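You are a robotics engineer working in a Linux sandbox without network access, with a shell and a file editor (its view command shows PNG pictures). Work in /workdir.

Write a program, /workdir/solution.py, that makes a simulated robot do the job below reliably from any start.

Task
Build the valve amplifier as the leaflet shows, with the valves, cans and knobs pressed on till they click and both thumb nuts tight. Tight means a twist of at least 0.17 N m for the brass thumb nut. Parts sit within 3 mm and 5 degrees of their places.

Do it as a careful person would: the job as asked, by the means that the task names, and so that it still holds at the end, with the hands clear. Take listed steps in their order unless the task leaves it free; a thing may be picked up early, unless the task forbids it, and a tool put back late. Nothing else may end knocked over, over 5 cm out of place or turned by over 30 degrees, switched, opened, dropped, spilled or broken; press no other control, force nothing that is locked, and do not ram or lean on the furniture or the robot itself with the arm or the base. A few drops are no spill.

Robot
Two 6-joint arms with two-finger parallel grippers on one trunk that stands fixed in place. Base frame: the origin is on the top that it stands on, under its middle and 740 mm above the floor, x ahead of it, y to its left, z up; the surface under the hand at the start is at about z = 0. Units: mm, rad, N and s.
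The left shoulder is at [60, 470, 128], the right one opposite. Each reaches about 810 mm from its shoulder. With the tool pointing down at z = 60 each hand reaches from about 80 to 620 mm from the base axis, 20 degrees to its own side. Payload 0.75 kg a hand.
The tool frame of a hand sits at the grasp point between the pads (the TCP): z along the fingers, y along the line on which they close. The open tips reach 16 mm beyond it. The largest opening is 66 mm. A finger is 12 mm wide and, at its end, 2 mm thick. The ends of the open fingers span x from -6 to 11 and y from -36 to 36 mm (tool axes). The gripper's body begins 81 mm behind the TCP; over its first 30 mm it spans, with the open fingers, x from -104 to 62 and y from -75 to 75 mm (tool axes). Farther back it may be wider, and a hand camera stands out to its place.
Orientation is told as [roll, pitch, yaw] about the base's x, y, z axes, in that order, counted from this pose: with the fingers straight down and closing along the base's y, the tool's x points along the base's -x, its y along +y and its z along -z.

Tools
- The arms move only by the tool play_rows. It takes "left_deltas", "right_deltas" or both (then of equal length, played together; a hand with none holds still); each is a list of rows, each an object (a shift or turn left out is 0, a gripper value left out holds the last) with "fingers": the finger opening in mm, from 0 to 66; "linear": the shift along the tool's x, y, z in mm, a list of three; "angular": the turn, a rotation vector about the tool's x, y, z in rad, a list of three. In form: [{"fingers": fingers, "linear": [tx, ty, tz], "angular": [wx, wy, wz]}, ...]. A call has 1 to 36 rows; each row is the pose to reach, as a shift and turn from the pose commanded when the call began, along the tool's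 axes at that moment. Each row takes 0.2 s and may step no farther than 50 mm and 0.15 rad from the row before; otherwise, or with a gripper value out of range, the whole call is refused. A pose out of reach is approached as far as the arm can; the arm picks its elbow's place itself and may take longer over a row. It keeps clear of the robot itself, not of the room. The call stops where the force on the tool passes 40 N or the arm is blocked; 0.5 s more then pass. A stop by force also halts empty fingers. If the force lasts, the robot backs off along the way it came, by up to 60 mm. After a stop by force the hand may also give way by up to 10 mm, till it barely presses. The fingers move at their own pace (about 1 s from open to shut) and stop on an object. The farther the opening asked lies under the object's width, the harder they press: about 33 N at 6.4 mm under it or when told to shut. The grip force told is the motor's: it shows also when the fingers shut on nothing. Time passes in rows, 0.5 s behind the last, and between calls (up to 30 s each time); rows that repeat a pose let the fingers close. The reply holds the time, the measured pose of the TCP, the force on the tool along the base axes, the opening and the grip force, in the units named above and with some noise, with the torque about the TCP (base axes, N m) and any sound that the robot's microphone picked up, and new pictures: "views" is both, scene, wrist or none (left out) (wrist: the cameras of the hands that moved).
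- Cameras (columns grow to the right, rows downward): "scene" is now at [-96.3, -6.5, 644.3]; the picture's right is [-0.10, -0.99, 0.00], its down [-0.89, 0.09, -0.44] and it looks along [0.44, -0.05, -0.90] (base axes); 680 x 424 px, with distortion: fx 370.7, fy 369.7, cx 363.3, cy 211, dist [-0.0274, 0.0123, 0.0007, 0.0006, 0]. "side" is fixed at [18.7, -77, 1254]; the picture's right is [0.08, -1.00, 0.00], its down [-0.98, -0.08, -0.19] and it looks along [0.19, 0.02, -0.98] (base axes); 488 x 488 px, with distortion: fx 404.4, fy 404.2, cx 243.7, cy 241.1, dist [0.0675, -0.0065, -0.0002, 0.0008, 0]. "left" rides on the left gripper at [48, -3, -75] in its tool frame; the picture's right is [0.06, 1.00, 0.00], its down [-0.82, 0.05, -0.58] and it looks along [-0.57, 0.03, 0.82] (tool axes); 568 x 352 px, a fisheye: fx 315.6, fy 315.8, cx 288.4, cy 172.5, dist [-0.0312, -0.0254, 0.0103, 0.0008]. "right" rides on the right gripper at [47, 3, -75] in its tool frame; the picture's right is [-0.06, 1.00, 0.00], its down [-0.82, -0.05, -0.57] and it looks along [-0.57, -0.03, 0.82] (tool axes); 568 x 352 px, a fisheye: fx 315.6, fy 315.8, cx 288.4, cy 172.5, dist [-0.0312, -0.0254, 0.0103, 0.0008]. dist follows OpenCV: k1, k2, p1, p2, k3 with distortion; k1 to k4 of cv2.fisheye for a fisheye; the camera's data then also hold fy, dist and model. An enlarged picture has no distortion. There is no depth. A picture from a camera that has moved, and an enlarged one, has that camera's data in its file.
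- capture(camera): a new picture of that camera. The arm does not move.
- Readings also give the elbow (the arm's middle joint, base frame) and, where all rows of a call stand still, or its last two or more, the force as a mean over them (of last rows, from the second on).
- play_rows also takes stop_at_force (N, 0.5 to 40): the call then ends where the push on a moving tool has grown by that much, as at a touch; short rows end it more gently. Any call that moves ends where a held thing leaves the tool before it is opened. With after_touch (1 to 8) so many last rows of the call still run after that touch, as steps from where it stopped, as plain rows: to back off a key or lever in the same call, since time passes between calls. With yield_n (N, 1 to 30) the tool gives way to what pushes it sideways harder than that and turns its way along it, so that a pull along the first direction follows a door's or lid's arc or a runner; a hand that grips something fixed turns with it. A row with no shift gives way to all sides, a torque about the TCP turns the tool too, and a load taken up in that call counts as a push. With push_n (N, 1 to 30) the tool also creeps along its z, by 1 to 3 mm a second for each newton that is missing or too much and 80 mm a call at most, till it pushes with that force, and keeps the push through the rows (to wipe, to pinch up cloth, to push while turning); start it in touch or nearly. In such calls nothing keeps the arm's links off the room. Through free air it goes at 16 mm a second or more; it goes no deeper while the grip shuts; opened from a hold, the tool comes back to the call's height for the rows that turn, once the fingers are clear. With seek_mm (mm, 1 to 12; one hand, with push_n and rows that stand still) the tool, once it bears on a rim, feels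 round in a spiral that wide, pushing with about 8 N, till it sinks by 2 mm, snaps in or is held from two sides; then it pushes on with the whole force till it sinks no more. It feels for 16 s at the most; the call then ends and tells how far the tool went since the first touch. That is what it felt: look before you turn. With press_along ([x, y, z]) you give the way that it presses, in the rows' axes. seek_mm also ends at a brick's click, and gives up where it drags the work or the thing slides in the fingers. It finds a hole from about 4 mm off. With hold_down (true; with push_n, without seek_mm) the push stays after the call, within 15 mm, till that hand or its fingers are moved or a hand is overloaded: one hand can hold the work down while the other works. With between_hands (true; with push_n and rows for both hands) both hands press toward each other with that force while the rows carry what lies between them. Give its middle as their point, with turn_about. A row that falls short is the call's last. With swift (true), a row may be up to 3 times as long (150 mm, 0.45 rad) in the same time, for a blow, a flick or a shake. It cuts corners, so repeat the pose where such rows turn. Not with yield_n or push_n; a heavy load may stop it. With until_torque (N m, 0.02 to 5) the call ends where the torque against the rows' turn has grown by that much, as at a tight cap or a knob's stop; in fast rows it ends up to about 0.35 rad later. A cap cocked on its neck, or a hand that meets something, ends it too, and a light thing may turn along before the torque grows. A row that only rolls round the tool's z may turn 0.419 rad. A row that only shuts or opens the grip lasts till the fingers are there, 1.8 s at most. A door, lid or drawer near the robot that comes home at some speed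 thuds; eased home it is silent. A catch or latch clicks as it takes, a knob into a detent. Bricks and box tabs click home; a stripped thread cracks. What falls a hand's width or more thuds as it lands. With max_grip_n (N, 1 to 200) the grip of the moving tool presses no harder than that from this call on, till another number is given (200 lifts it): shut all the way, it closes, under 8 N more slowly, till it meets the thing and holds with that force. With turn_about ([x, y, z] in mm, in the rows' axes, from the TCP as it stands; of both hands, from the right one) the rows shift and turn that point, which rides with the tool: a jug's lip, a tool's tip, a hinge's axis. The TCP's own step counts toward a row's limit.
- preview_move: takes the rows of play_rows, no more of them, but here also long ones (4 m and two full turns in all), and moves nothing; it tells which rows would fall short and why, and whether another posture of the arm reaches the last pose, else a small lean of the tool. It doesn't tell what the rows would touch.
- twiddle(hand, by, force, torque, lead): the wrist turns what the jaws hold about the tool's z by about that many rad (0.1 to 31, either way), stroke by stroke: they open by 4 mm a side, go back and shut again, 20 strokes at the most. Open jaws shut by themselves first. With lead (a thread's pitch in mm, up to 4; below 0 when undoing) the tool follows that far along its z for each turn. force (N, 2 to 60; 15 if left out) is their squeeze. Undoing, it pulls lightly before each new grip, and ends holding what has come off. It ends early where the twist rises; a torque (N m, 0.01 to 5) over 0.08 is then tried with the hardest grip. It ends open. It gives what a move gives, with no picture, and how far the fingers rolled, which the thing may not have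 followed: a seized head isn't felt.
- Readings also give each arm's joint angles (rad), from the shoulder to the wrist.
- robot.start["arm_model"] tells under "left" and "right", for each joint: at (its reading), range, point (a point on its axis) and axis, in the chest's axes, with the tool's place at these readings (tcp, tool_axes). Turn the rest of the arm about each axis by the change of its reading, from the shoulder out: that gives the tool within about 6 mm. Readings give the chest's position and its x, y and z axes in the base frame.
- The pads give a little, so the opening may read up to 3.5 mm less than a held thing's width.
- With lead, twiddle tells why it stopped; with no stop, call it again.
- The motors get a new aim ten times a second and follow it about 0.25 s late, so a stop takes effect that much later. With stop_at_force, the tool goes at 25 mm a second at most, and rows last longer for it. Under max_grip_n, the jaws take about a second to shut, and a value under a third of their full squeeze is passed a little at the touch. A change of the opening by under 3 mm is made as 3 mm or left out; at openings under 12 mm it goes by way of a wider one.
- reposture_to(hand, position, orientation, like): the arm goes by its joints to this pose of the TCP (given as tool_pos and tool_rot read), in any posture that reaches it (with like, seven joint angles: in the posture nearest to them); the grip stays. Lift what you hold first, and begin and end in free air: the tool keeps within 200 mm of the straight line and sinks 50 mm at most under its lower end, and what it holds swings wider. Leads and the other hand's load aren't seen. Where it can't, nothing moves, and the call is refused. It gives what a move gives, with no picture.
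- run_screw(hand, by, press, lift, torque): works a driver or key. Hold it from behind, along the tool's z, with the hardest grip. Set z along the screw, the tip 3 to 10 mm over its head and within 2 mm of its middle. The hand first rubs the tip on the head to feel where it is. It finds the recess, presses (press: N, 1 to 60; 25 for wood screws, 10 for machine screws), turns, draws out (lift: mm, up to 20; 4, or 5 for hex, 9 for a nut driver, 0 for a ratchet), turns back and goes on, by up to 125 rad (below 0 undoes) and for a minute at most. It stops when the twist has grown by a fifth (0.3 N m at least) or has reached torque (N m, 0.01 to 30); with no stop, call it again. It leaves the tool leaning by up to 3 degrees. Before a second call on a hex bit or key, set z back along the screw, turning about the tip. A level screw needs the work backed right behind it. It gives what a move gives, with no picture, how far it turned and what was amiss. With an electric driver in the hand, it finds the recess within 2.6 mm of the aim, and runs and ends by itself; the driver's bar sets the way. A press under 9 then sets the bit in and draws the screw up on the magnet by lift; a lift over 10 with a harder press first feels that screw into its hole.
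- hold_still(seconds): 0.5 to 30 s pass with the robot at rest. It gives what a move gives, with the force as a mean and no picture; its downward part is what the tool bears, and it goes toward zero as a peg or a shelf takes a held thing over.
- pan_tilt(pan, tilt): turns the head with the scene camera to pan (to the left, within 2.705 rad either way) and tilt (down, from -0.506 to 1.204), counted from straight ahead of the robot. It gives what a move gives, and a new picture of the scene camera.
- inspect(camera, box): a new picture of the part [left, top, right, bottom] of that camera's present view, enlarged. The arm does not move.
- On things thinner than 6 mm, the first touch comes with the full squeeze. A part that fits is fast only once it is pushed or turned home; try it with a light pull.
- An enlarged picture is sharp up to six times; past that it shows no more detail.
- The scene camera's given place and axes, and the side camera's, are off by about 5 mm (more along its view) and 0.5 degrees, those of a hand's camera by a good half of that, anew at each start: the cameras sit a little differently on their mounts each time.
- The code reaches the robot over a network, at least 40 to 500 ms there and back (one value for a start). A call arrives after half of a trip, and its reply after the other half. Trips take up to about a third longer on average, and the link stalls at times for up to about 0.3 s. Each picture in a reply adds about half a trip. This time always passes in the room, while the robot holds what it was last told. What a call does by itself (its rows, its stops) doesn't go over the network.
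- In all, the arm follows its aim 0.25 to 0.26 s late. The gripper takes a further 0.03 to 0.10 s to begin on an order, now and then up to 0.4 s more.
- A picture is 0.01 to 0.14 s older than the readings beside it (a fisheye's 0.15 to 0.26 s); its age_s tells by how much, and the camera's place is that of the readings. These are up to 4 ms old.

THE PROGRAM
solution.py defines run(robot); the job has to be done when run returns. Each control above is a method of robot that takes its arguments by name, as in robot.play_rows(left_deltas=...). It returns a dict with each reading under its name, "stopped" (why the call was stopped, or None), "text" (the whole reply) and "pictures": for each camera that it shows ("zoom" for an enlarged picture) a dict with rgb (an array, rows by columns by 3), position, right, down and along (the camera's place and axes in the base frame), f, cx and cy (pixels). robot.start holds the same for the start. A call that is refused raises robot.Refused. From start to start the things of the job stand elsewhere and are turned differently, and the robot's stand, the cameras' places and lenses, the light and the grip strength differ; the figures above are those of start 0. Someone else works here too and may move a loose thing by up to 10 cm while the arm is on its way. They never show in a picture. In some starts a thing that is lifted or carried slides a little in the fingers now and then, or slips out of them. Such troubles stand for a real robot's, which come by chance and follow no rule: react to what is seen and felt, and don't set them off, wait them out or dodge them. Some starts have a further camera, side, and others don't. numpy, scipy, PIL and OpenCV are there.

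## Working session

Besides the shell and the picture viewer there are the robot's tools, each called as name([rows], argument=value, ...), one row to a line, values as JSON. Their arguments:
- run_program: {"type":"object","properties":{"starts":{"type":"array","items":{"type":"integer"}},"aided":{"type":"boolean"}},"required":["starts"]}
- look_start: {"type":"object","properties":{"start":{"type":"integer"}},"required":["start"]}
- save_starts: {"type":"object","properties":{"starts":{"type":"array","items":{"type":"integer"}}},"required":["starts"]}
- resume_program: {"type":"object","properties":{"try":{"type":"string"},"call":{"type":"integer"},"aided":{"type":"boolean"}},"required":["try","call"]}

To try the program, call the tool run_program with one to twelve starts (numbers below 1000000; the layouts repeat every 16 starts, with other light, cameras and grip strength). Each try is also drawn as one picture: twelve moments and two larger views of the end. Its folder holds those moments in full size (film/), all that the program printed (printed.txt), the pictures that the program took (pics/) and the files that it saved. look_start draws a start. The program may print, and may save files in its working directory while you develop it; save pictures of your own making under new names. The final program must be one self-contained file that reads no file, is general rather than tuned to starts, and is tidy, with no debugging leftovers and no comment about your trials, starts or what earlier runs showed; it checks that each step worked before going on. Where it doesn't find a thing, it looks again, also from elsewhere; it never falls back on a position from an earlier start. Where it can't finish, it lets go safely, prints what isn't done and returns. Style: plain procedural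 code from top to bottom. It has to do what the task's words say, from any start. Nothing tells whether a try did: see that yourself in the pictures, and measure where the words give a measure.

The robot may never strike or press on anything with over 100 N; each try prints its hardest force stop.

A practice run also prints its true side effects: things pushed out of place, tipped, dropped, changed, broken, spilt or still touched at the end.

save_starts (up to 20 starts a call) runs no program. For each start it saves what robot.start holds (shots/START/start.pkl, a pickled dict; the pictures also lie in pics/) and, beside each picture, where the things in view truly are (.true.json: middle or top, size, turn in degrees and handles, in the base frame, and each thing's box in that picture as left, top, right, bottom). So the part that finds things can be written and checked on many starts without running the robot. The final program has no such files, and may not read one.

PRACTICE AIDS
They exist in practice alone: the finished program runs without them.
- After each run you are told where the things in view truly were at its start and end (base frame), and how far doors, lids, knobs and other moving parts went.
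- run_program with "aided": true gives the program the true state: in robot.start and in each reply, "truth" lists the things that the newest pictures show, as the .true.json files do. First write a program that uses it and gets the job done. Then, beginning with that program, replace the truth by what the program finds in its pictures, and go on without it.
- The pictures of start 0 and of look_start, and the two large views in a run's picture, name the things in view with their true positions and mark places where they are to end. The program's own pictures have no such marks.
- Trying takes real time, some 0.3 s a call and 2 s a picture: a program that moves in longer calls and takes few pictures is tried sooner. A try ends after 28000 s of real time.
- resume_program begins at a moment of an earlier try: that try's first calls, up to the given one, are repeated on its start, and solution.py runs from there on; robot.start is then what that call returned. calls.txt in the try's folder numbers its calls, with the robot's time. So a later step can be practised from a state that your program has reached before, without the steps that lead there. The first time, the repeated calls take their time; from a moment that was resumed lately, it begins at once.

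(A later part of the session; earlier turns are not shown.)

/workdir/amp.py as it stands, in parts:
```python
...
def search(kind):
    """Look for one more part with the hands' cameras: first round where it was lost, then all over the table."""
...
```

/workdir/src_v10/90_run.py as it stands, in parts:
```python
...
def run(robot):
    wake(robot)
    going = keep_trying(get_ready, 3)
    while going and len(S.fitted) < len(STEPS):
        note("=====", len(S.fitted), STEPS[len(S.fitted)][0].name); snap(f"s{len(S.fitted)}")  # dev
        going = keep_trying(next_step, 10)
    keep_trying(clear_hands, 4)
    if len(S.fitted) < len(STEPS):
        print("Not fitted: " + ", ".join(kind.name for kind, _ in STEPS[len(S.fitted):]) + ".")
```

```bash
cd /workdir; cat src/60_pick.py
```

```text
# ---------------------------------------------------------------- picking up

FIT, PASS, MOVE = "to fit it", "to hand it over", "to move it"
BACK_OFF = 45.0
RACK_TOP = 30.0
DETOUR = 22.0  # what putting a part down and taking it anew costs, in mm of room for the fingers


def not_table(view, points):
    """Which of these points a view shows in another colour than the table's."""
    off = tint_of(cv2.GaussianBlur(colours_at(view, points), (0, 0), 0.8)) - S.table_tint
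    return (length(off[..., :2]) > 0.17) | (off[..., 2] < -0.9) | (off[..., 2] > 0.35)


def clutter_round(view, part):
    """From a view from above, a map of how far each place round a part is from anything else; below zero on it."""
    corner = middle_of(part.kind, part.pose)[:2] - 240
    points = grid(corner, corner + 480, 2.0, 18)
    pixels, scale = project(view, points).reshape(-1, 2), pixels_per_mm(view, part.pose[:3, 3])
    taken = not_table(view, points) & colours_at(view, points).any(-1)
    for cover in [apply(part.pose, p.points) for p in part.kind.shape] + view.hidden_by:
        taken &= ~within(pixels, silhouette(view, cover), -3.5 * scale).reshape(taken.shape)
    taken = ndimage.binary_opening(taken)
    cells = ndimage.distance_transform_edt(~taken) - ndimage.distance_transform_edt(taken)
    return Record(corner=corner, gaps=2 * cells - 3)


def from_clutter(points, clutter):
    """How far points are from the things on such a map, all taken to be as high as the valves' rack."""
    cells = np.clip((points[..., :2] - clutter.corner) / 2 + 0.5, 0, len(clutter.gaps) - 1).astype(int)
    return np.maximum(clutter.gaps[cells[..., 0], cells[..., 1]].clip(-8, 30), points[..., 2] - RACK_TOP)


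def lowest_tip(tools, width):
    return apply(tools, finger_points(width, (0,)).reshape(-1, 3))[..., 2].min(-1)


def room_to_grip(tools, width, solids):
    """Like room_for_hand, but the fingertips also have to stay above the table."""
    return np.minimum(room_for_hand(tools, width, solids), 20 * (lowest_tip(tools, width) - 1.5))


def gap_to_grip(tools, width, clutter):
    return from_clutter(apply(tools, finger_points(width).reshape(-1, 3)), clutter).min(-1)


def grips(heights, turns, leans, offsets=(0,), flips=(0,)):
    """Tool poses in a part's frame: at a height, from a side, leaning from its axis, and held back."""
    height, side, lean, offset, flip = np.array(list(itertools.product(heights, turns, leans, offsets, flips))).T
    return shift(z=height) @ turn(Z, side) @ turn(Y, lean) @ shift(z=offset) @ DOWN @ turn(Z, flip)


def lean_of(tools):
    """How far each tool is from pointing straight down."""
    return np.arccos(-tools[..., 2, 2].clip(-1, 1))


def width_at(kind, grip):
    if not kind.is_round:
        return 2 * kind.half[abs(grip[..., :2, 1]).argmax(-1)]
    return np.where(grip[..., 2, 3] < 34, 2 * kind.half[0], kind.width)


def reach_for(hand, tools, back=BACK_OFF):
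    return np.minimum(joint_room(motors_for(hand, tools)), joint_room(motors_for(hand, tools @ shift(z=-back))))


def seat_turns(kind, seat):
    """The poses, all equally right, that a part may have in its seat."""
    return S.chassis @ seat @ turn(Z, around(36 if kind.is_round else 2))


def reach_at_seat(hand, tools, kind, seat):
    above = shift(z=entry_depth(kind, seat) + 20) @ tools
    return np.minimum(joint_room(motors_for(hand, tools)), joint_room(motors_for(hand, above)))


def top_grips(hand, kind, seat):
    """The grips from above, each with its cost in mm of room; infinite where it cannot fit the part."""
    if kind is GUARD:
        choices = grips([kind.grip, TIP + 2], around(2), (0, 0.13, -0.13, 0.26, -0.26))
        choices = (choices[:, None] @ turn(X, np.linspace(-0.12, 0.12, 7))).reshape(-1, 4, 4)
    else:
        choices = grips([kind.grip], around(24 if kind.is_round else 4), (0, 0.13, -0.13, 0.26, -0.26, 0.39, -0.39))
    if seat is None:
        return choices, np.full(len(choices), np.inf)
    reach = reach_at_seat(hand, seat_turns(kind, seat)[:, None] @ choices, kind, seat).max(0)
    fits = (reach > 0) & ((lean_of(choices) < 0.01) | (kind is not NUT))
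    askew = abs(choices[:, 2, 1])  # a plate held askew by its edges tips out of the grip easily
    shallow = choices[:, 2, 3] - kind.grip
    cost = 20 * lean_of(choices) + 80 * askew + 2 * shallow + 40 * np.maximum(0.3 - reach, 0)
    return choices, np.where(fits, cost, np.inf)


def fitting_hand(kind, seat):
    return min((RIGHT, LEFT), key=lambda hand: top_grips(hand, kind, seat)[1].min())


def releases(kind, grip):
    """How a part in this grip (or in several) can be left on the table: for each face that it can rest on, its pose
    there, the poses from which it falls on that face, and their costs; infinite where the hand has no room."""
    quarters = np.array((1, -1) if kind.plugs_in else (0, 2) if kind is GUARD else (0, 1, -1, 2))
    faces = quarters if kind.most_tilt == np.pi else np.fmod(quarters, 2)  # a tube is the same either way up
    standing = np.arctan2(2 * kind.half.min(), kind.height)
    shares = np.linspace(-0.5, 0.5, 7)
    tilts = np.pi / 2 * quarters[:, None] + np.where(quarters % 2, np.pi / 2 - standing, standing)[:, None] * shares
    spin = np.pi / 2 - heading(grip[..., None, None, :3, 1])
    spun = turn(Z, spin if kind.is_round else np.pi / 2 * np.round(spin / (np.pi / 2))) @ shift(z=-kind.height / 2)
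    rests, poses = (shift(z=-lowest(kind, pose)) @ pose
                    for pose in (turn(Y, np.pi / 2 * faces[:, None]) @ spun, turn(Y, tilts) @ spun))
    tools = poses @ grip[..., None, None, :, :]
    drop = np.maximum(2 - lowest_tip(tools, kind.width), 0)
    cost = DETOUR * (abs(faces[:, None]) * (not kind.plugs_in) + abs(shares)) + 15 * drop
    possible = (room_for_hand(shift(z=drop) @ tools, kind.width, []) > 0) & (lean_of(tools) < 1.15) & (drop < 9)
    return rests[..., 0, :, :], shift(z=drop) @ poses, np.where(possible, cost, np.inf)


def side_grips(hand, kind, pose, seat):
    """The grips that can only move a part, turn it over or hand it on, with their uses and costs."""
    sides = heading(pose[2, :2]) + around(32) if kind.is_round else around(4)
    if kind.plugs_in:
        leans = (0.8, 0.95, 1.17, 1.37, np.pi / 2, 1.77, 1.97, 2.2, 2.35, 2.8)
        choices = grips(np.arange(21, kind.height - 14, 5.0), sides, leans, (6, 10), (0, np.pi))
        lean, height = lean_of(choices), choices[:, 2, 3]
        passes = (height < kind.height - 41) & (lean > 1.3) & (lean < 2.4) & (hand == LEFT and seat is not None)
        cost = 6 * lean_of(pose @ choices) + 5 * abs(np.cos(lean)) + np.where(passes, 0.05 * height, DETOUR)
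        return choices, np.where(passes, PASS, MOVE), cost
    heights = body_height(kind) + max(kind.height / 2 - 16, 3) * np.array((-1, 0, 1))
    choices = grips(heights, (0,), np.linspace(0.2 * np.pi, np.pi, 17), (6, 9, 12, 14), (0, np.pi))
    shallow = apply(inverse(choices), (0, 0, body_height(kind)))[:, 2]
    cost = np.tile(DETOUR + releases(kind, choices)[2].min((1, 2)) + 0.8 * np.maximum(shallow - 8, 0), len(sides))
    choices = (turn(Z, sides)[:, None] @ choices).reshape(-1, 4, 4)
    return choices, np.full(len(choices), MOVE), cost + 6 * lean_of(pose @ choices)


def grip_choices(hand, kind, pose, seat):
    """The grips that this hand can reach, each with what it is good for and what it costs in mm of room."""
    choices, cost = top_grips(hand, kind, seat)
    uses = np.where(np.isfinite(cost), FIT, MOVE)
    cost = np.where(uses == FIT, cost, DETOUR * (3 if kind.plugs_in else 1) + 20 * lean_of(choices))
    if kind is not GUARD and (kind.plugs_in or pose[2, 2] < 0.97 or distance(pose[:3, 3], room_solids()) < 50):
        choices, uses, cost = map(np.concatenate, zip((choices, uses, cost), side_grips(hand, kind, pose, seat)))
    tools = pose @ choices
    usable = np.isfinite(cost) & (lean_of(tools) < 1.05) & (abs(tools[:, 2, 1]) < 0.6) & (reach_for(hand, tools) > 0)
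    return choices[usable], uses[usable], cost[usable]


def clear_of_robot(hand, tool):
    """Ask the robot whether its own body leaves room for a grip and for the way into it."""
    for pose in (tool, tool @ shift(z=-BACK_OFF)):
        closer = shift(*4 * unit(SHOULDER[hand] - pose[:3, 3]) * (1, 1, 0)) @ pose
        rows = rows_to(hand, links(hand, motors_for(hand, closer[None]))[2])
        if "no clear posture" in act("preview_move", **{hand + "_deltas": rows})["text"]:
            return False
    return True


def choose_grip(hand, part, seat, clutter=None):
    """The best grip for this hand, with its use, its worth and how wide the fingers may open."""
    choices, uses, cost = grip_choices(hand, part.kind, part.pose, seat)
    if not len(choices):
        return Record(hand=hand, worth=-np.inf, room=-np.inf, gap=-np.inf)
    tools, widths, solids = part.pose @ choices, width_at(part.kind, choices), obstacles(part)
    motors, reach, (room, gap) = motors_for(hand, tools), reach_for(hand, tools), np.zeros((2, len(choices)))
    for width in np.unique(widths):
        alike = widths == width
        room[alike] = room_to_grip(tools[alike], width + 8, solids)
        gap[alike] = np.minimum(room[alike], gap_to_grip(tools[alike], width + 8, clutter) if clutter else 20)
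    for tried in S.tried_grips:
        cost = cost + 15 * np.exp(-(length(to_vector(inverse(tried) @ tools) / (20, 20, 20, 0.4, 0.4, 0.4))) ** 2)
    if part.kind is TRANSFORMER:
        cost = cost + 0.15 * np.maximum(stretch(hand, motors) - 500, 0)
    worth = (np.minimum(gap, 7) + 1.5 * np.minimum(gap, 0) + 3 * np.minimum(room, 0) - cost
             - 20 * np.maximum(0.25 - reach, 0) - 0.3 * abs(motors - S.arms[hand].goal).sum(1))
    ranked = np.argsort(-worth)[:30]
    best = next((index for index in ranked if not clutter or clear_of_robot(hand, tools[index])), ranked[0])
    note("  grip", hand, uses[best], choices[best][2, 3], "lean", lean_of(choices[best]), lean_of(tools[best]), "room", room[best], gap[best], gap.max(), "cost", cost[best], "reach", reach[best], stretch(hand, motors[best])) if clutter else 0  # dev
    return Record(hand=hand, pose=choices[best], use=uses[best], worth=worth[best], gap=gap[best],
                  room=room_to_grip(tools[best], widths[best] + 8, without_margins(solids)),
                  opening=min(widths[best] + 8 + np.clip(2 * gap[best] - 4, 0, 8), WIDE_OPEN))


def plan_nudge(hand, part, clutter):
    """Where the shut fingertips can start, and which shift of them gives a part most room; None where none helps."""
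    kind, solids = part.kind, obstacles(part)
    middle, ground = middle_of(kind, part.pose), max(lowest(kind, part.pose), 0)
    headings, steps = heading(part.pose[:2, 2]) + around(16), np.arange(0, 170, 10.0)
    ways = circle(1, 0, headings)
    outline_points = apply(part.pose, part_points(kind)) * (1, 1, 0) + (0, 0, 10 if ground < 15 else ground + 25)
    swept = outline_points + (ways[:, None] * steps[:, None])[:, :, None]
    room = np.minimum(distance(swept, solids, 25.0), from_clutter(swept, clutter) + 3).min(-1)
    gains = room - room[0, 0] + 4 * np.minimum(np.minimum.accumulate(room, 1) - min(room[0, 0], 0), 0) - 0.04 * steps
    way, height, along, across, spin = np.array(list(itertools.product(
        range(16), np.linspace(4, 1.55 * (middle[2] - ground), 3), (-0.35, 0, 0.35), (-0.3, 0, 0.3), around(4)))).T
    way = way.astype(int)
    tools = (shift(*middle[:2], ground + height) @ turn(Z, headings[way]) @ turn(Y, along) @ turn(X, across)
             @ turn(Z, spin) @ DOWN @ shift(z=-TIP))
    fingers, backs = apply(tools, finger_points(0).reshape(-1, 3)), np.zeros(len(tools))
    for _ in range(45):
        drawn_back = fingers - (backs[:, None] * ways[way])[:, None]
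        backs += 2.0 * (distance(drawn_back, [part_solid(kind, part.pose)]).min(-1) < 2)
    far = steps[gains.argmax(1)][way] + 3
    path = shift(*np.moveaxis((np.linspace(0, far, 5) - backs)[..., None] * ways[way], -1, 0)) @ tools
    gap = np.minimum(room_to_grip(path, 0, solids), gap_to_grip(path, 0, clutter) + 3).min(0)
    usable = (reach_for(hand, path).min(0) > 0) & (gap > -2) & (gains.max(1)[way] > 4)
    worth = (gains.max(1)[way] + 2 * np.minimum(gap, 5) - 0.3 * height - 5 * (abs(along) + abs(across))
             + np.random.default_rng(S.attempts).normal(0, 2, 16)[way])
    best = np.where(usable, worth, -np.inf).argmax()
    note("  nudge", hand, usable.sum(), "room", room[0, 0], "gain", gains.max(1)[way[best]], "way", ways[way[best]], far[best], "tip", height[best], along[best], across[best], spin[best], "gap", gap[best])  # dev
    return (path[0, best], far[best] * ways[way[best]]) if usable.any() else None


def nudge(hand, part):
    """Push a part out of a tight place with the shut fingertips. Tells whether a way to do so was found."""
    middle = middle_of(part.kind, part.pose)
    look_from(hand, viewpoint(hand, middle, 0, 330, obstacles(part)))
    plan = plan_nudge(hand, part, clutter_round(look(hand, cube(middle, (150, 150, 0))), part))
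    if plan is None:
        return False
    start, step = plan
    set_fingers(hand, 0)
    approach(hand, start @ shift(z=-BACK_OFF))
    if not reach_in(hand, start):
        raise Trouble(f"the fingers met something before they were behind the {part.kind.name}")
    slide(hand, shift(*step) @ start, stop_at_force=18)
    part.pose = shift(*(tool_now(hand) - start)[:2, 3] - 3 * unit(step)[:2]) @ part.pose
    S.lost_at, S.tried_grips = middle_of(part.kind, part.pose), []
    let_go(hand)
    return True


def grips_well(hand, held):
    return -5 < opening(hand) - width_at(held.kind, inverse(held.pose)) < 3


def check_grip(hand):
    held = S.arms[hand].held
    if opening(hand) < 8:
        lose_hold(hand)
    if not grips_well(hand, held):
        raise Trouble(f"the {hand} hand does not hold the {held.kind.name} as it should")


def close_on(hand, kind, pose, use):
    set_fingers(hand, 0)
    held = Record(kind=kind, pose=inverse(tool_now(hand)) @ pose, use=use, tries=0)
    note("closed", hand, opening(hand), held.pose[:3, 3])  # dev
    if not grips_well(hand, held):
        raise Trouble(f"the {hand} hand did not get hold of the {kind.name}")
    S.arms[hand].held = held


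def measure_held(hand):
    """Find, with the hand's camera and the head's, how the part lies between the fingers: it may have slid or swung."""
    check_grip(hand)
    held, tool = S.arms[hand].held, tool_now(hand)
    kind = held.kind
    views = [look_at_part(camera, kind, tool @ held.pose, 18) for camera in (hand, SCENE)]
    box = apply(tool @ held.pose, cube((0, 0, kind.height / 2), (*kind.half + 24, kind.height / 2 + 20)))
    wide, close = patches(views, box, 1.3), patches(views, box, 4.0)
    centred = shift(y=-middle_of(kind, held.pose)[1]) @ held.pose
    slides = grid((-12, -12), (12, 18), 1.5).reshape(-1, 3)[:, [0, 2, 1]] @ tool[:3, :3].T
    tried = []
    for swing in np.arange(-0.5, 0.51, 0.05):
        swung = tool @ turn(Y, swing) @ centred
        scores = sum(rough_scores(view, kind.shape, swung, slides) for view in wide).reshape(17, 21)
        for index in np.flatnonzero(scores == ndimage.maximum_filter(scores, 3)):
            tried.append((scores.flat[index] * (1 - 0.2 * abs(swing)), shift(*slides[index]) @ swung))
    starts = [tool @ centred] + [pose for _, pose in sorted(tried, key=lambda t: -t[0])[:16]]
    fits = [refine(close, kind.shape, start, tool, (3, 0.5, 3, 0.005, 0.08, 0.005)) for start in starts]
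    pose, scores = fits[np.argmax([scores.sum() * (1 if index else 1.06) for index, (_, scores) in enumerate(fits)])]
    note("held", hand, scores, to_vector(inverse(tool) @ pose @ inverse(held.pose)), [round(float(f[1].mean()), 2) for f in fits[:5]]); seen("held", views, kind, pose)  # dev
    if scores.max() < 0.25:
        raise Trouble(f"the {kind.name} cannot be made out in the {hand} hand")
    held.pose = inverse(tool) @ pose


def pick(hand, part, seat):
    """Pick a loose part up or, where it lies too tight for that, push it clear."""
    kind = part.kind
    views = examine(hand, part)
    S.lost_at = middle_of(kind, part.pose)
    plan = choose_grip(hand, part, seat, clutter_round(views[0], part))
    if plan.gap < (0 if S.tried_grips else -5) and nudge(hand, part):
        return
    if plan.room < -10:
        raise Trouble(f"there is no room to grip the {kind.name}")
    S.tried_grips.append(part.pose @ plan.pose)
    approach(hand, part.pose @ plan.pose @ shift(z=-BACK_OFF))
    views.append(look_at_part(hand, kind, part.pose))
    before = part.pose  # dev
    part.pose = fit_resting(views, kind, part.pose).pose
    score = fit_resting(views[-1:], kind, part.pose).score
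    note("last look", score, middle_of(kind, part.pose) - middle_of(kind, before)); seen("last", views[-1:], kind, part.pose)  # dev
    if score < 0.25:
        raise Trouble(f"the {kind.name} has been moved")
    set_fingers(hand, plan.opening)
    slide(hand, part.pose @ plan.pose @ shift(z=-BACK_OFF + 8))
    if not reach_in(hand, part.pose @ plan.pose):
        raise Trouble(f"the fingers met something before they were round the {kind.name}")
    close_on(hand, kind, part.pose, plan.use)
    forget(part)
    S.tried_grips = []
    lift(hand, BACK_OFF)
    check_grip(hand)


def lift(hand, height):
    """Raise the hand straight up, as far as it reaches."""
    ends = shift(z=np.linspace(height, 0, 6)) @ tool_goal(hand)
    slide(hand, ends[(joint_room(motors_for(hand, ends)) > -0.1).argmax()])


def meeting_poses(held, seat):
    """Tool poses of both hands for passing a part from the left hand to the right one's fitting grip."""
    choices, cost = top_grips(RIGHT, held.kind, seat)
    choices = choices[cost <= cost.min() + 1]
    giver = hand_solids(inverse(held.pose), opening(LEFT) + 14)
    taker = np.concatenate([finger_points(held.kind.width + 14).reshape(-1, 3), BODY])
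    gaps = distance(apply(choices, taker), giver).min(-1)
    random, tries = np.random.default_rng(S.attempts), 3000
    chosen = random.choice(np.argsort(-np.minimum(gaps, 12))[:10], tries)
    lefts = (shift(*random.uniform((240, -40, 70), (420, 180, 190), (tries, 3)).T)
             @ turn(Z, random.normal(np.pi / 2, 0.6, tries)) @ turn(Y, random.uniform(0.3, 1.3, tries))
             @ DOWN @ turn(Z, random.uniform(-np.pi, np.pi, tries)))
    rights = lefts @ held.pose @ choices[chosen]
    reach = np.minimum(reach_for(LEFT, lefts), reach_for(RIGHT, rights, BACK_OFF + 40))
    lefts, rights, gaps, reach = (values[reach > 0.05] for values in (lefts, rights, gaps[chosen], reach))
    way_in = [room_for_hand(rights @ shift(z=-back), WIDE_OPEN, obstacles()) for back in (0, BACK_OFF + 40)]
    room = np.minimum.reduce([room_on_the_way(LEFT, lefts, obstacles()), *way_in])
    twist = abs(motors_for(LEFT, lefts)[:, 3]) + abs(motors_for(RIGHT, rights)[:, 3])
    worth = (np.minimum(room, 30) + 3 * np.minimum(gaps, 12) + 30 * np.minimum(reach, 0.3)
             - 0.12 * lefts[:, 2, 3] - 3 * twist)
    if not len(worth) or gaps[worth.argmax()] < 2 or room[worth.argmax()] < 15:
        raise Trouble(f"the hands cannot meet over the {held.kind.name}")
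    best = worth.argmax()
    note("meeting", len(worth), lefts[best][:3, 3], lefts[best][:3, 2], rights[best][:3, 2], "gap", gaps[best], "room", room[best], reach[best], twist[best])  # dev
    return lefts[best], inverse(lefts[best] @ held.pose) @ rights[best]


def hand_over(seat):
    """Pass the part from the left hand to the right one."""
    held = S.arms[LEFT].held
    for _ in range(3):
        left, grip = meeting_poses(held, seat)
        before = held.pose
        approach(LEFT, left)
        measure_held(LEFT)
        if moved(held.kind, before, held.pose) < 8:
            break
    pose = tool_now(LEFT) @ held.pose
    travel(RIGHT, motors_for(RIGHT, pose @ grip @ shift(z=-BACK_OFF - 40)), fingers=WIDE_OPEN)
    settle(RIGHT, pose @ grip @ shift(z=-BACK_OFF))
    check_grip(LEFT)
    views = [look_at_part(RIGHT, held.kind, pose)]
    close = patches(views, cube(middle_of(held.kind, pose), held.kind.height / 2 + 15), 4.0)
    before = pose  # dev
    doubt, reaches = (2, 2, 1, 0.01, 0.01, 0.005), (3, 2, 1.5, 1, 0.7, 0.5, 0.3)
    pose, _ = refine(close, held.kind.shape, pose, pose @ grip, doubt, reaches)
    note("right sees", _[0], to_vector(inverse(before @ grip) @ pose @ grip)); seen("meet", views, held.kind, pose)  # dev
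    set_fingers(RIGHT, held.kind.width + 14)
    settle(RIGHT, pose @ grip @ shift(z=-BACK_OFF + 8))
    if not reach_in(RIGHT, pose @ grip):
        raise Trouble(f"the right hand did not get round the {held.kind.name}")
    check_grip(LEFT)
    close_on(RIGHT, held.kind, pose, FIT)
    let_go(LEFT)
    park(LEFT)


def moved(kind, before, after):
    """How far apart two poses of a part put its surface."""
    return length(apply(after, part_points(kind)) - apply(before, part_points(kind))).max()


def let_go(hand):
    """Open the fingers and draw the hand back along them."""
    S.arms[hand].held = None
    set_fingers(hand, min(opening(hand) + 12, WIDE_OPEN))
    ends = tool_goal(hand) @ shift(z=np.linspace(-BACK_OFF, 0, 6))
    slide(hand, ends[(joint_room(motors_for(hand, ends)) > -0.1).argmax()])


def free_spots(kind, hand, taker):
    """Spots on the table that suit a part which one hand puts down and another picks up, with their worth."""
    spots = grid((90, -500), (520, 330), 5.0)
    taken = ndimage.binary_opening(not_table(panorama(WORK_AREA, 2), spots))
    free = 5.0 * ndimage.distance_transform_edt(np.pad(~taken, 1))[1:-1, 1:-1]
    free = np.minimum(free, distance(spots + (0, 0, 10), obstacles(), 200.0))
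    worth = (np.minimum(free - max(kind.half.max(), kind.height / 2), 35)
             - 0.5 * np.maximum(abs(length((spots - SHOULDER[taker])[..., :2]) - 400) - 130, 0)
             - 0.5 * np.maximum(length((spots - SHOULDER[hand])[..., :2]) - 540, 0))
    order = np.argsort(-worth.ravel())[:600:8]
    return spots.reshape(-1, 3)[order], worth.ravel()[order]


def set_down(hand, seat):
    """Put the held part on a free piece of table, in the way that it is best picked up from."""
    held = S.arms[hand].held
    kind, grip = held.kind, inverse(held.pose)
    taker = LEFT if kind.plugs_in else fitting_hand(kind, seat)
    spots, spot_worth = free_spots(kind, hand, taker)
    choices = []
    for (rest, poses, cost), facing in itertools.product(zip(*releases(kind, grip)), around(8)):
        places = shift(*spots.T) @ turn(Z, facing)
        tools = places[:, None] @ poses[np.isfinite(cost)] @ grip
        reach, room = reach_for(hand, tools), room_for_hand(tools, opening(hand) + 12, obstacles())
        worth = spot_worth[:, None] + np.minimum(room, 8) + 40 * np.minimum(reach, 0.3) - cost[np.isfinite(cost)]
        worth[(reach < 0) | (room < 0)] = -np.inf
        if np.isfinite(worth).any():
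            best = np.unravel_index(worth.argmax(), worth.shape)
            part = Record(kind=kind, pose=places[best[0]] @ rest, score=0.5)
            choices.append((worth[best] + max(choose_grip(taker, part, seat).worth, -150), tools[best], part))
    if not choices:
        raise Trouble(f"there is no free place to put the {kind.name} down")
    worth, tool, part = max(choices, key=lambda c: c[0])
    note("set down", hand, middle_of(kind, part.pose), part.pose[:3, 2], (tool @ held.pose)[:3, 2], worth, tool[:3, 2], len(choices))  # dev
    approach(hand, shift(z=BACK_OFF) @ tool)
    with contextlib.suppress(Trouble):
        measure_held(hand)
    sink = min(lowest(kind, tool @ held.pose) + 1.5, lowest_tip(tool, opening(hand)))
    slide(hand, shift(z=-sink) @ tool, stop_at_force=8)
    S.loose.append(part)
    S.lost_at = middle_of(kind, part.pose)
    let_go(hand)


def best_plan(parts, seat):
    """Which of these parts to take, with which hand and how."""
    plans = [(choose_grip(hand, part, seat), part) for part in parts for hand in (LEFT, RIGHT)]
    plan, part = max(plans, key=lambda p: p[0].worth + 20 * p[1].score)
    if plan.worth == -np.inf:
        raise Trouble(f"the {part.kind.name} is out of reach")
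    return plan, part


def standing_in_the_way(plan, part):
    """The standing parts that the hand would knock over on this grip."""
    return [other for other in S.loose if other is not part and other.pose[2, 2] > 0.9 and other.kind.height > 40
            and room_for_hand(part.pose @ plan.pose, plan.opening, [part_solid(other.kind, other.pose)]) < 1]


def holder():
    return next((hand for hand in (RIGHT, LEFT) if S.arms[hand].held), None)


def fetch(kind, seat):
    """Get a part of this kind into a hand that can fit it; tells which hand that is."""
    for _ in range(12):
        hand = holder()
        if hand is None:
            if not known(kind):
                search(kind)
            plan, part = best_plan([part for part in known(kind) if on_chassis(part)] or known(kind), seat)
            in_the_way = standing_in_the_way(plan, part)
            if in_the_way:
                plan, part = best_plan(in_the_way, None)
            pick(plan.hand, part, None if in_the_way else seat)
            continue
        held = S.arms[hand].held
        held.tries += 1
        if held.use == MOVE or held.tries > 2:
            set_down(hand, seat if held.kind is kind else None)
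        elif held.use == PASS:
            hand_over(seat)
        else:
            return hand
    raise Trouble(f"no good grip on the {kind.name} was had")
```

```bash
cd /workdir; sed -i 's/going = keep_trying(next_step, 10)/going = keep_trying(next_step, 14)/' src/90_run.py; python3 build.py final; python3 - <<'E'
import ast,re
t=open('/workdir/solution.py').read()
ast.parse(t)
print(len(t.splitlines()), max(len(l) for l in t.splitlines()))
print([l for l in t.splitlines() if re.search(r'\b(note|seen|snap)\(|traceback|# dev|open\(',l)])
import importlib.util
s=importlib.util.spec_from_file_location('s','/workdir/solution.py');m=importlib.util.module_from_spec(s);s.loader.exec_module(m);print(m.run)
E
python3 -m pyflakes solution.py 2>&1 | head; cp solution.py final_v11.py; cat src/70_seat.py
```

```text
2190 120
[]
<function run at 0x7fa096a80c20>
python3.13: No module named pyflakes
# ---------------------------------------------------------------- fitting the parts

TIGHT = 0.17
WRIST_FRICTION = 0.06  # its share of the twist that is read
STROKE_START, STROKE_END = -2.6, 1.6


def clicks_home(kind):
    return kind.plugs_in or kind is KNOB


def slack(kind):
    """How far above its seat a part may rest before it is made fast."""
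    return 8 if kind is NUT else 5 if kind is KNOB else 4 if kind.plugs_in else 3


def entry_depth(kind, seat):
    """How far above its seat a part first meets what it slides into or over."""
    top = {TRANSFORMER.name: 55, SHIELD.name: 46.5 + INPUT_VALVE.height, SPACER.name: STUD_TOP, NUT.name: STUD_TOP,
           GUARD.name: 46.5 + POWER_VALVE.height, KNOB.name: SHAFT_TOP}
    return top.get(kind.name, SOCKET_Z) - seat[2, 3]


def best_turn(hand, seat):
    """The seat in the base frame, turned about its axis so that the hand has most room there."""
    held = S.arms[hand].held
    places = seat_turns(held.kind, seat)
    tools = places @ inverse(held.pose)
    motors, reach = motors_for(hand, tools), reach_at_seat(hand, tools, held.kind, seat)
    room = room_for_hand(tools, opening(hand) + 12, obstacles())
    middle = middle_of(held.kind, places[0])
    sight = apply(inverse(tools), middle + np.arange(25, 220, 8.0)[:, None] * unit(S.scene_pose[:3, 3] - middle))
    in_view = distance(sight, hand_solids(np.eye(4), opening(hand)), 15.0).min(-1)
    worth = (np.minimum(room, 12) + 0.3 * in_view - 60 * np.maximum(0.4 - reach, 0)
             - np.nan_to_num(abs(motors[:, 5] - S.arms[hand].goal[5])))
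    note("turn", room[worth.argmax()], in_view[worth.argmax()], reach[worth.argmax()], motors[worth.argmax()])  # dev
    if reach[worth.argmax()] < -0.1:
        raise Trouble(f"the {held.kind.name}'s seat is out of reach")
    return places[worth.argmax()]


def hover(hand, kind, seat):
    """Bring the held part just over its seat; gives the pose that it is to have there."""
    held, above = S.arms[hand].held, entry_depth(kind, seat) + 8
    for _ in range(4):
        place, before = best_turn(hand, seat), held.pose
        travel(hand, motors_for(hand, shift(z=above + 12) @ place @ inverse(held.pose)))
        measure_held(hand)
        if moved(kind, before, held.pose) < 4 + 0.02 * kind.half.max():
            settle(hand, shift(z=above) @ place @ inverse(held.pose))
            return place
    raise Trouble(f"the {kind.name} keeps sliding in the fingers")


def push(hand, force, rolls=np.zeros(8), **options):
    """Bear down lightly, rolling the tool to and fro by these angles."""
    down = inverse(tool_now(hand))[:3, :3] @ UNDER
    rows = S.arms[hand].aim @ np.array([from_vector([0, 0, 0, *(angle * down)]) for angle in rolls])
    play(hand, rows, push_n=force, press_along=down.tolist(), **options)


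def press_till_click(hand):
    """Press down, harder each time. Each joint's aim moves by its share of the load, so the tool does not stray."""
    levers = (links(hand, motors_now(hand) + 1e-4 * np.eye(6))[2][:, 2, 3] - read_pose(hand)[2, 3]) / 1e-4
    start, load = solve_joints(hand, S.arms[hand].aim), 0.0
    for force in (20, 26, 30, 34, 37):
        if not S.clicks:
            loads = load + np.array((0.4, 0.8, 1, 1, 1, 1)) * np.clip(force - S.now[hand + "_contact_force"][2], 0, 14)
            if not play(hand, links(hand, start - np.outer(loads, levers / STIFFNESS))[2]):
                return
            load = loads[-1]
            note("pressed", force, load, S.clicks, S.now[hand + "_contact_force"], tool_now(hand)[:3, 3])  # dev
    play(hand, links(hand, start - np.outer(load * np.array((0.7, 0.4, 0.1, 0)), levers / STIFFNESS))[2])


def work_in(hand, kind, place, feel):
    """Lower the held part into its seat; with `feel`, feel for the way where it catches. Tells whether it went in."""
    held = S.arms[hand].held
    slide(hand, shift(z=slack(kind) - 6) @ place @ inverse(held.pose), stop_at_force=10)
    note("lowered", (inverse(place) @ tool_now(hand) @ held.pose)[:3, 3], str(S.now["stopped"])[:18], S.now[hand + "_contact_force"])  # dev
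    wiggle = np.sin(around(12) * 2) * (0.08 if kind.is_round else 0.025)
    for way in ({}, {"seek_mm": 3}, {"rolls": np.tile(wiggle, 2)}, {"seek_mm": 5}) if feel else ({},):
        push(hand, 8, **way)
        check_grip(hand)
        off = (inverse(place) @ tool_now(hand) @ held.pose)[:3, 3]
        note("pushed", list(way), off, str(S.now["stopped"])[:18], S.now[hand + "_contact_force"], opening(hand), S.clicks)  # dev
        if S.clicks or off[2] < slack(kind) or length(off[:2]) > 7:
            break
    return S.clicks or (-9 < off[2] < slack(kind) and length(off[:2]) < 4.5)


def roll(hand, by, step, **options):
    """Turn the last joint alone."""
    arm = S.arms[hand]
    arm.goal = arm.goal + by * np.eye(6)[5]
    return play(hand, arm.aim @ turn(Z, np.linspace(0, by, int(abs(by) / step) + 2)[1:]), **options)


def twist(hand):
    return -np.dot(S.now[hand + "_wrist_torque"], tool_now(hand)[:3, 2]) - WRIST_FRICTION


def tighten(hand):
    """Turn on in short steps while the nut resists and stays in the grip; gives the greatest steady twist."""
    twists, best, width = [], 0.0, opening(hand)
    while best < 1.5 * TIGHT and (len(twists) < 6 or len(twists) < 26 and np.mean(twists[-6:]) > 0.07):
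        roll(hand, 0.05, 0.03)
        if opening(hand) < width - 1.2:
            break
        twists.append(twist(hand))
        best = np.convolve(twists, np.ones(3) / 3).max()
    note("tighten", best, np.array(twists), opening(hand))  # dev
    return best


def grip_nut(hand, tool):
    """Bring the open fingers, which are round the nut already, to this pose and shut them."""
    if off_by(hand, tool) > 2:
        settle(hand, tool, within=1.8, run_up=0.6 * RUN_UP)  # a longer one would lift the fingertips over the nut
    if off_by(hand, tool) > 3.5:
        raise Trouble("the hand does not come to rest round the thumb nut")
    set_fingers(hand, 0)
    if abs(opening(hand) - NUT.width) > 4:
        raise Trouble("the thumb nut is not on its stud")


def screw_down(hand, part, seat):
    """Run a nut that rests on its stud down the thread, stroke by stroke, till it is tight."""
    tool = shift(*part.pose[:2, 3], seat[2, 3] + NUT.grip + 2) @ DOWN
    tool = tool @ turn(Z, STROKE_START - motors_for(hand, tool)[5])
    approach(hand, tool @ shift(z=-BACK_OFF), fingers=NUT.width + 12)
    if not reach_in(hand, tool):
        raise Trouble("the fingers met something before they were round the thumb nut")
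    for _ in range(20):
        grip_nut(hand, tool)
        ran_free = roll(hand, STROKE_END - STROKE_START, 0.15, until_torque=0.17)
        note("stroke", ran_free, motors_now(hand)[5], twist(hand), tool_now(hand)[:3, 3] - tool[:3, 3], opening(hand))  # dev
        if not ran_free or twist(hand) > 0.12:
            # A twist counts only with the hand in its place: lower down, the fingertips rub on the guard.
            S.tight = tighten(hand) > TIGHT + 0.02 and off_by(hand, tool) < 3.5
        if S.tight:
            return
        set_fingers(hand, NUT.width + 12)
        reset_aim(hand)
        if off_by(hand, tool) > 3:
            settle(hand, tool @ turn(Z, S.arms[hand].goal[5] - STROKE_START), within=2.5, run_up=0.6 * RUN_UP)
        roll(hand, STROKE_START - S.arms[hand].goal[5], 0.4)
    raise Trouble("the thumb nut does not get tight")


def put_in(hand, kind, seat):
    """Put the held part in its seat, press it home where it clicks, let go and look at it."""
    # A tall part swings in the fingers when it is dragged, so it is aimed anew before it is made to feel its way.
    for feel in (False, False, True) if kind.plugs_in else (True, True):
        place = hover(hand, kind, seat)
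        S.clicks = 0
        if work_in(hand, kind, place, feel):
            break
        note("MISSED", kind.name)  # dev
        push(hand, 1.5)
        lift(hand, place[2, 3] + entry_depth(kind, seat) + 20 - (tool_now(hand) @ S.arms[hand].held.pose)[2, 3])
    else:
        raise Trouble(f"the {kind.name} does not go into its seat")
    if clicks_home(kind):
        press_till_click(hand)
    push(hand, 1.5)
    part = Record(kind=kind, pose=place, score=0.5)
    S.loose.append(part)
    let_go(hand)
    examine(hand, part)


def press_on_top(hand, part):
    """Press a part that stands loose in its seat home with the fingertips."""
    tools = shift(*part.pose[:3, 3]) @ grips([part.kind.height], around(24), (0, 0.13, 0.26, 0.39), (TIP,))
    worth = (np.minimum(room_for_hand(tools, 18, obstacles(part)), 15) + 60 * np.minimum(reach_for(hand, tools), 0.3)
             - 20 * lean_of(tools))
    approach(hand, shift(z=20) @ tools[worth.argmax()], fingers=6)
    slide(hand, shift(z=-2) @ tools[worth.argmax()], stop_at_force=8)
    push(hand, 8)
    press_till_click(hand)
    push(hand, 1.5)


def make_fast(part, seat):
    """Screw down or press home a part that stands loose in its seat, and look at it."""
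    hand = fitting_hand(part.kind, seat)
    park(other_than(hand))
    if part.kind is NUT:
        screw_down(hand, part, seat)
    else:
        press_on_top(hand, part)
    let_go(hand)
    examine(hand, part)


def in_seat(kind, seat, high):
    """The part that has been seen in this seat, at most so high; else None."""
    for part in known(kind):
        off = inverse(S.chassis @ seat) @ part.pose
        square = kind.is_round or abs(off[1, 0]) < 0.08
        note("seat", kind.name, off[:3, 3], off[:3, 2], off[1, 0]) if length(off[:3, 3]) < 30 else 0  # dev
        if length(off[:2, 3]) < 3 and -3 < off[2, 3] < high and off[2, 2] > np.cos(0.087) and square:
            return part
    return None
```

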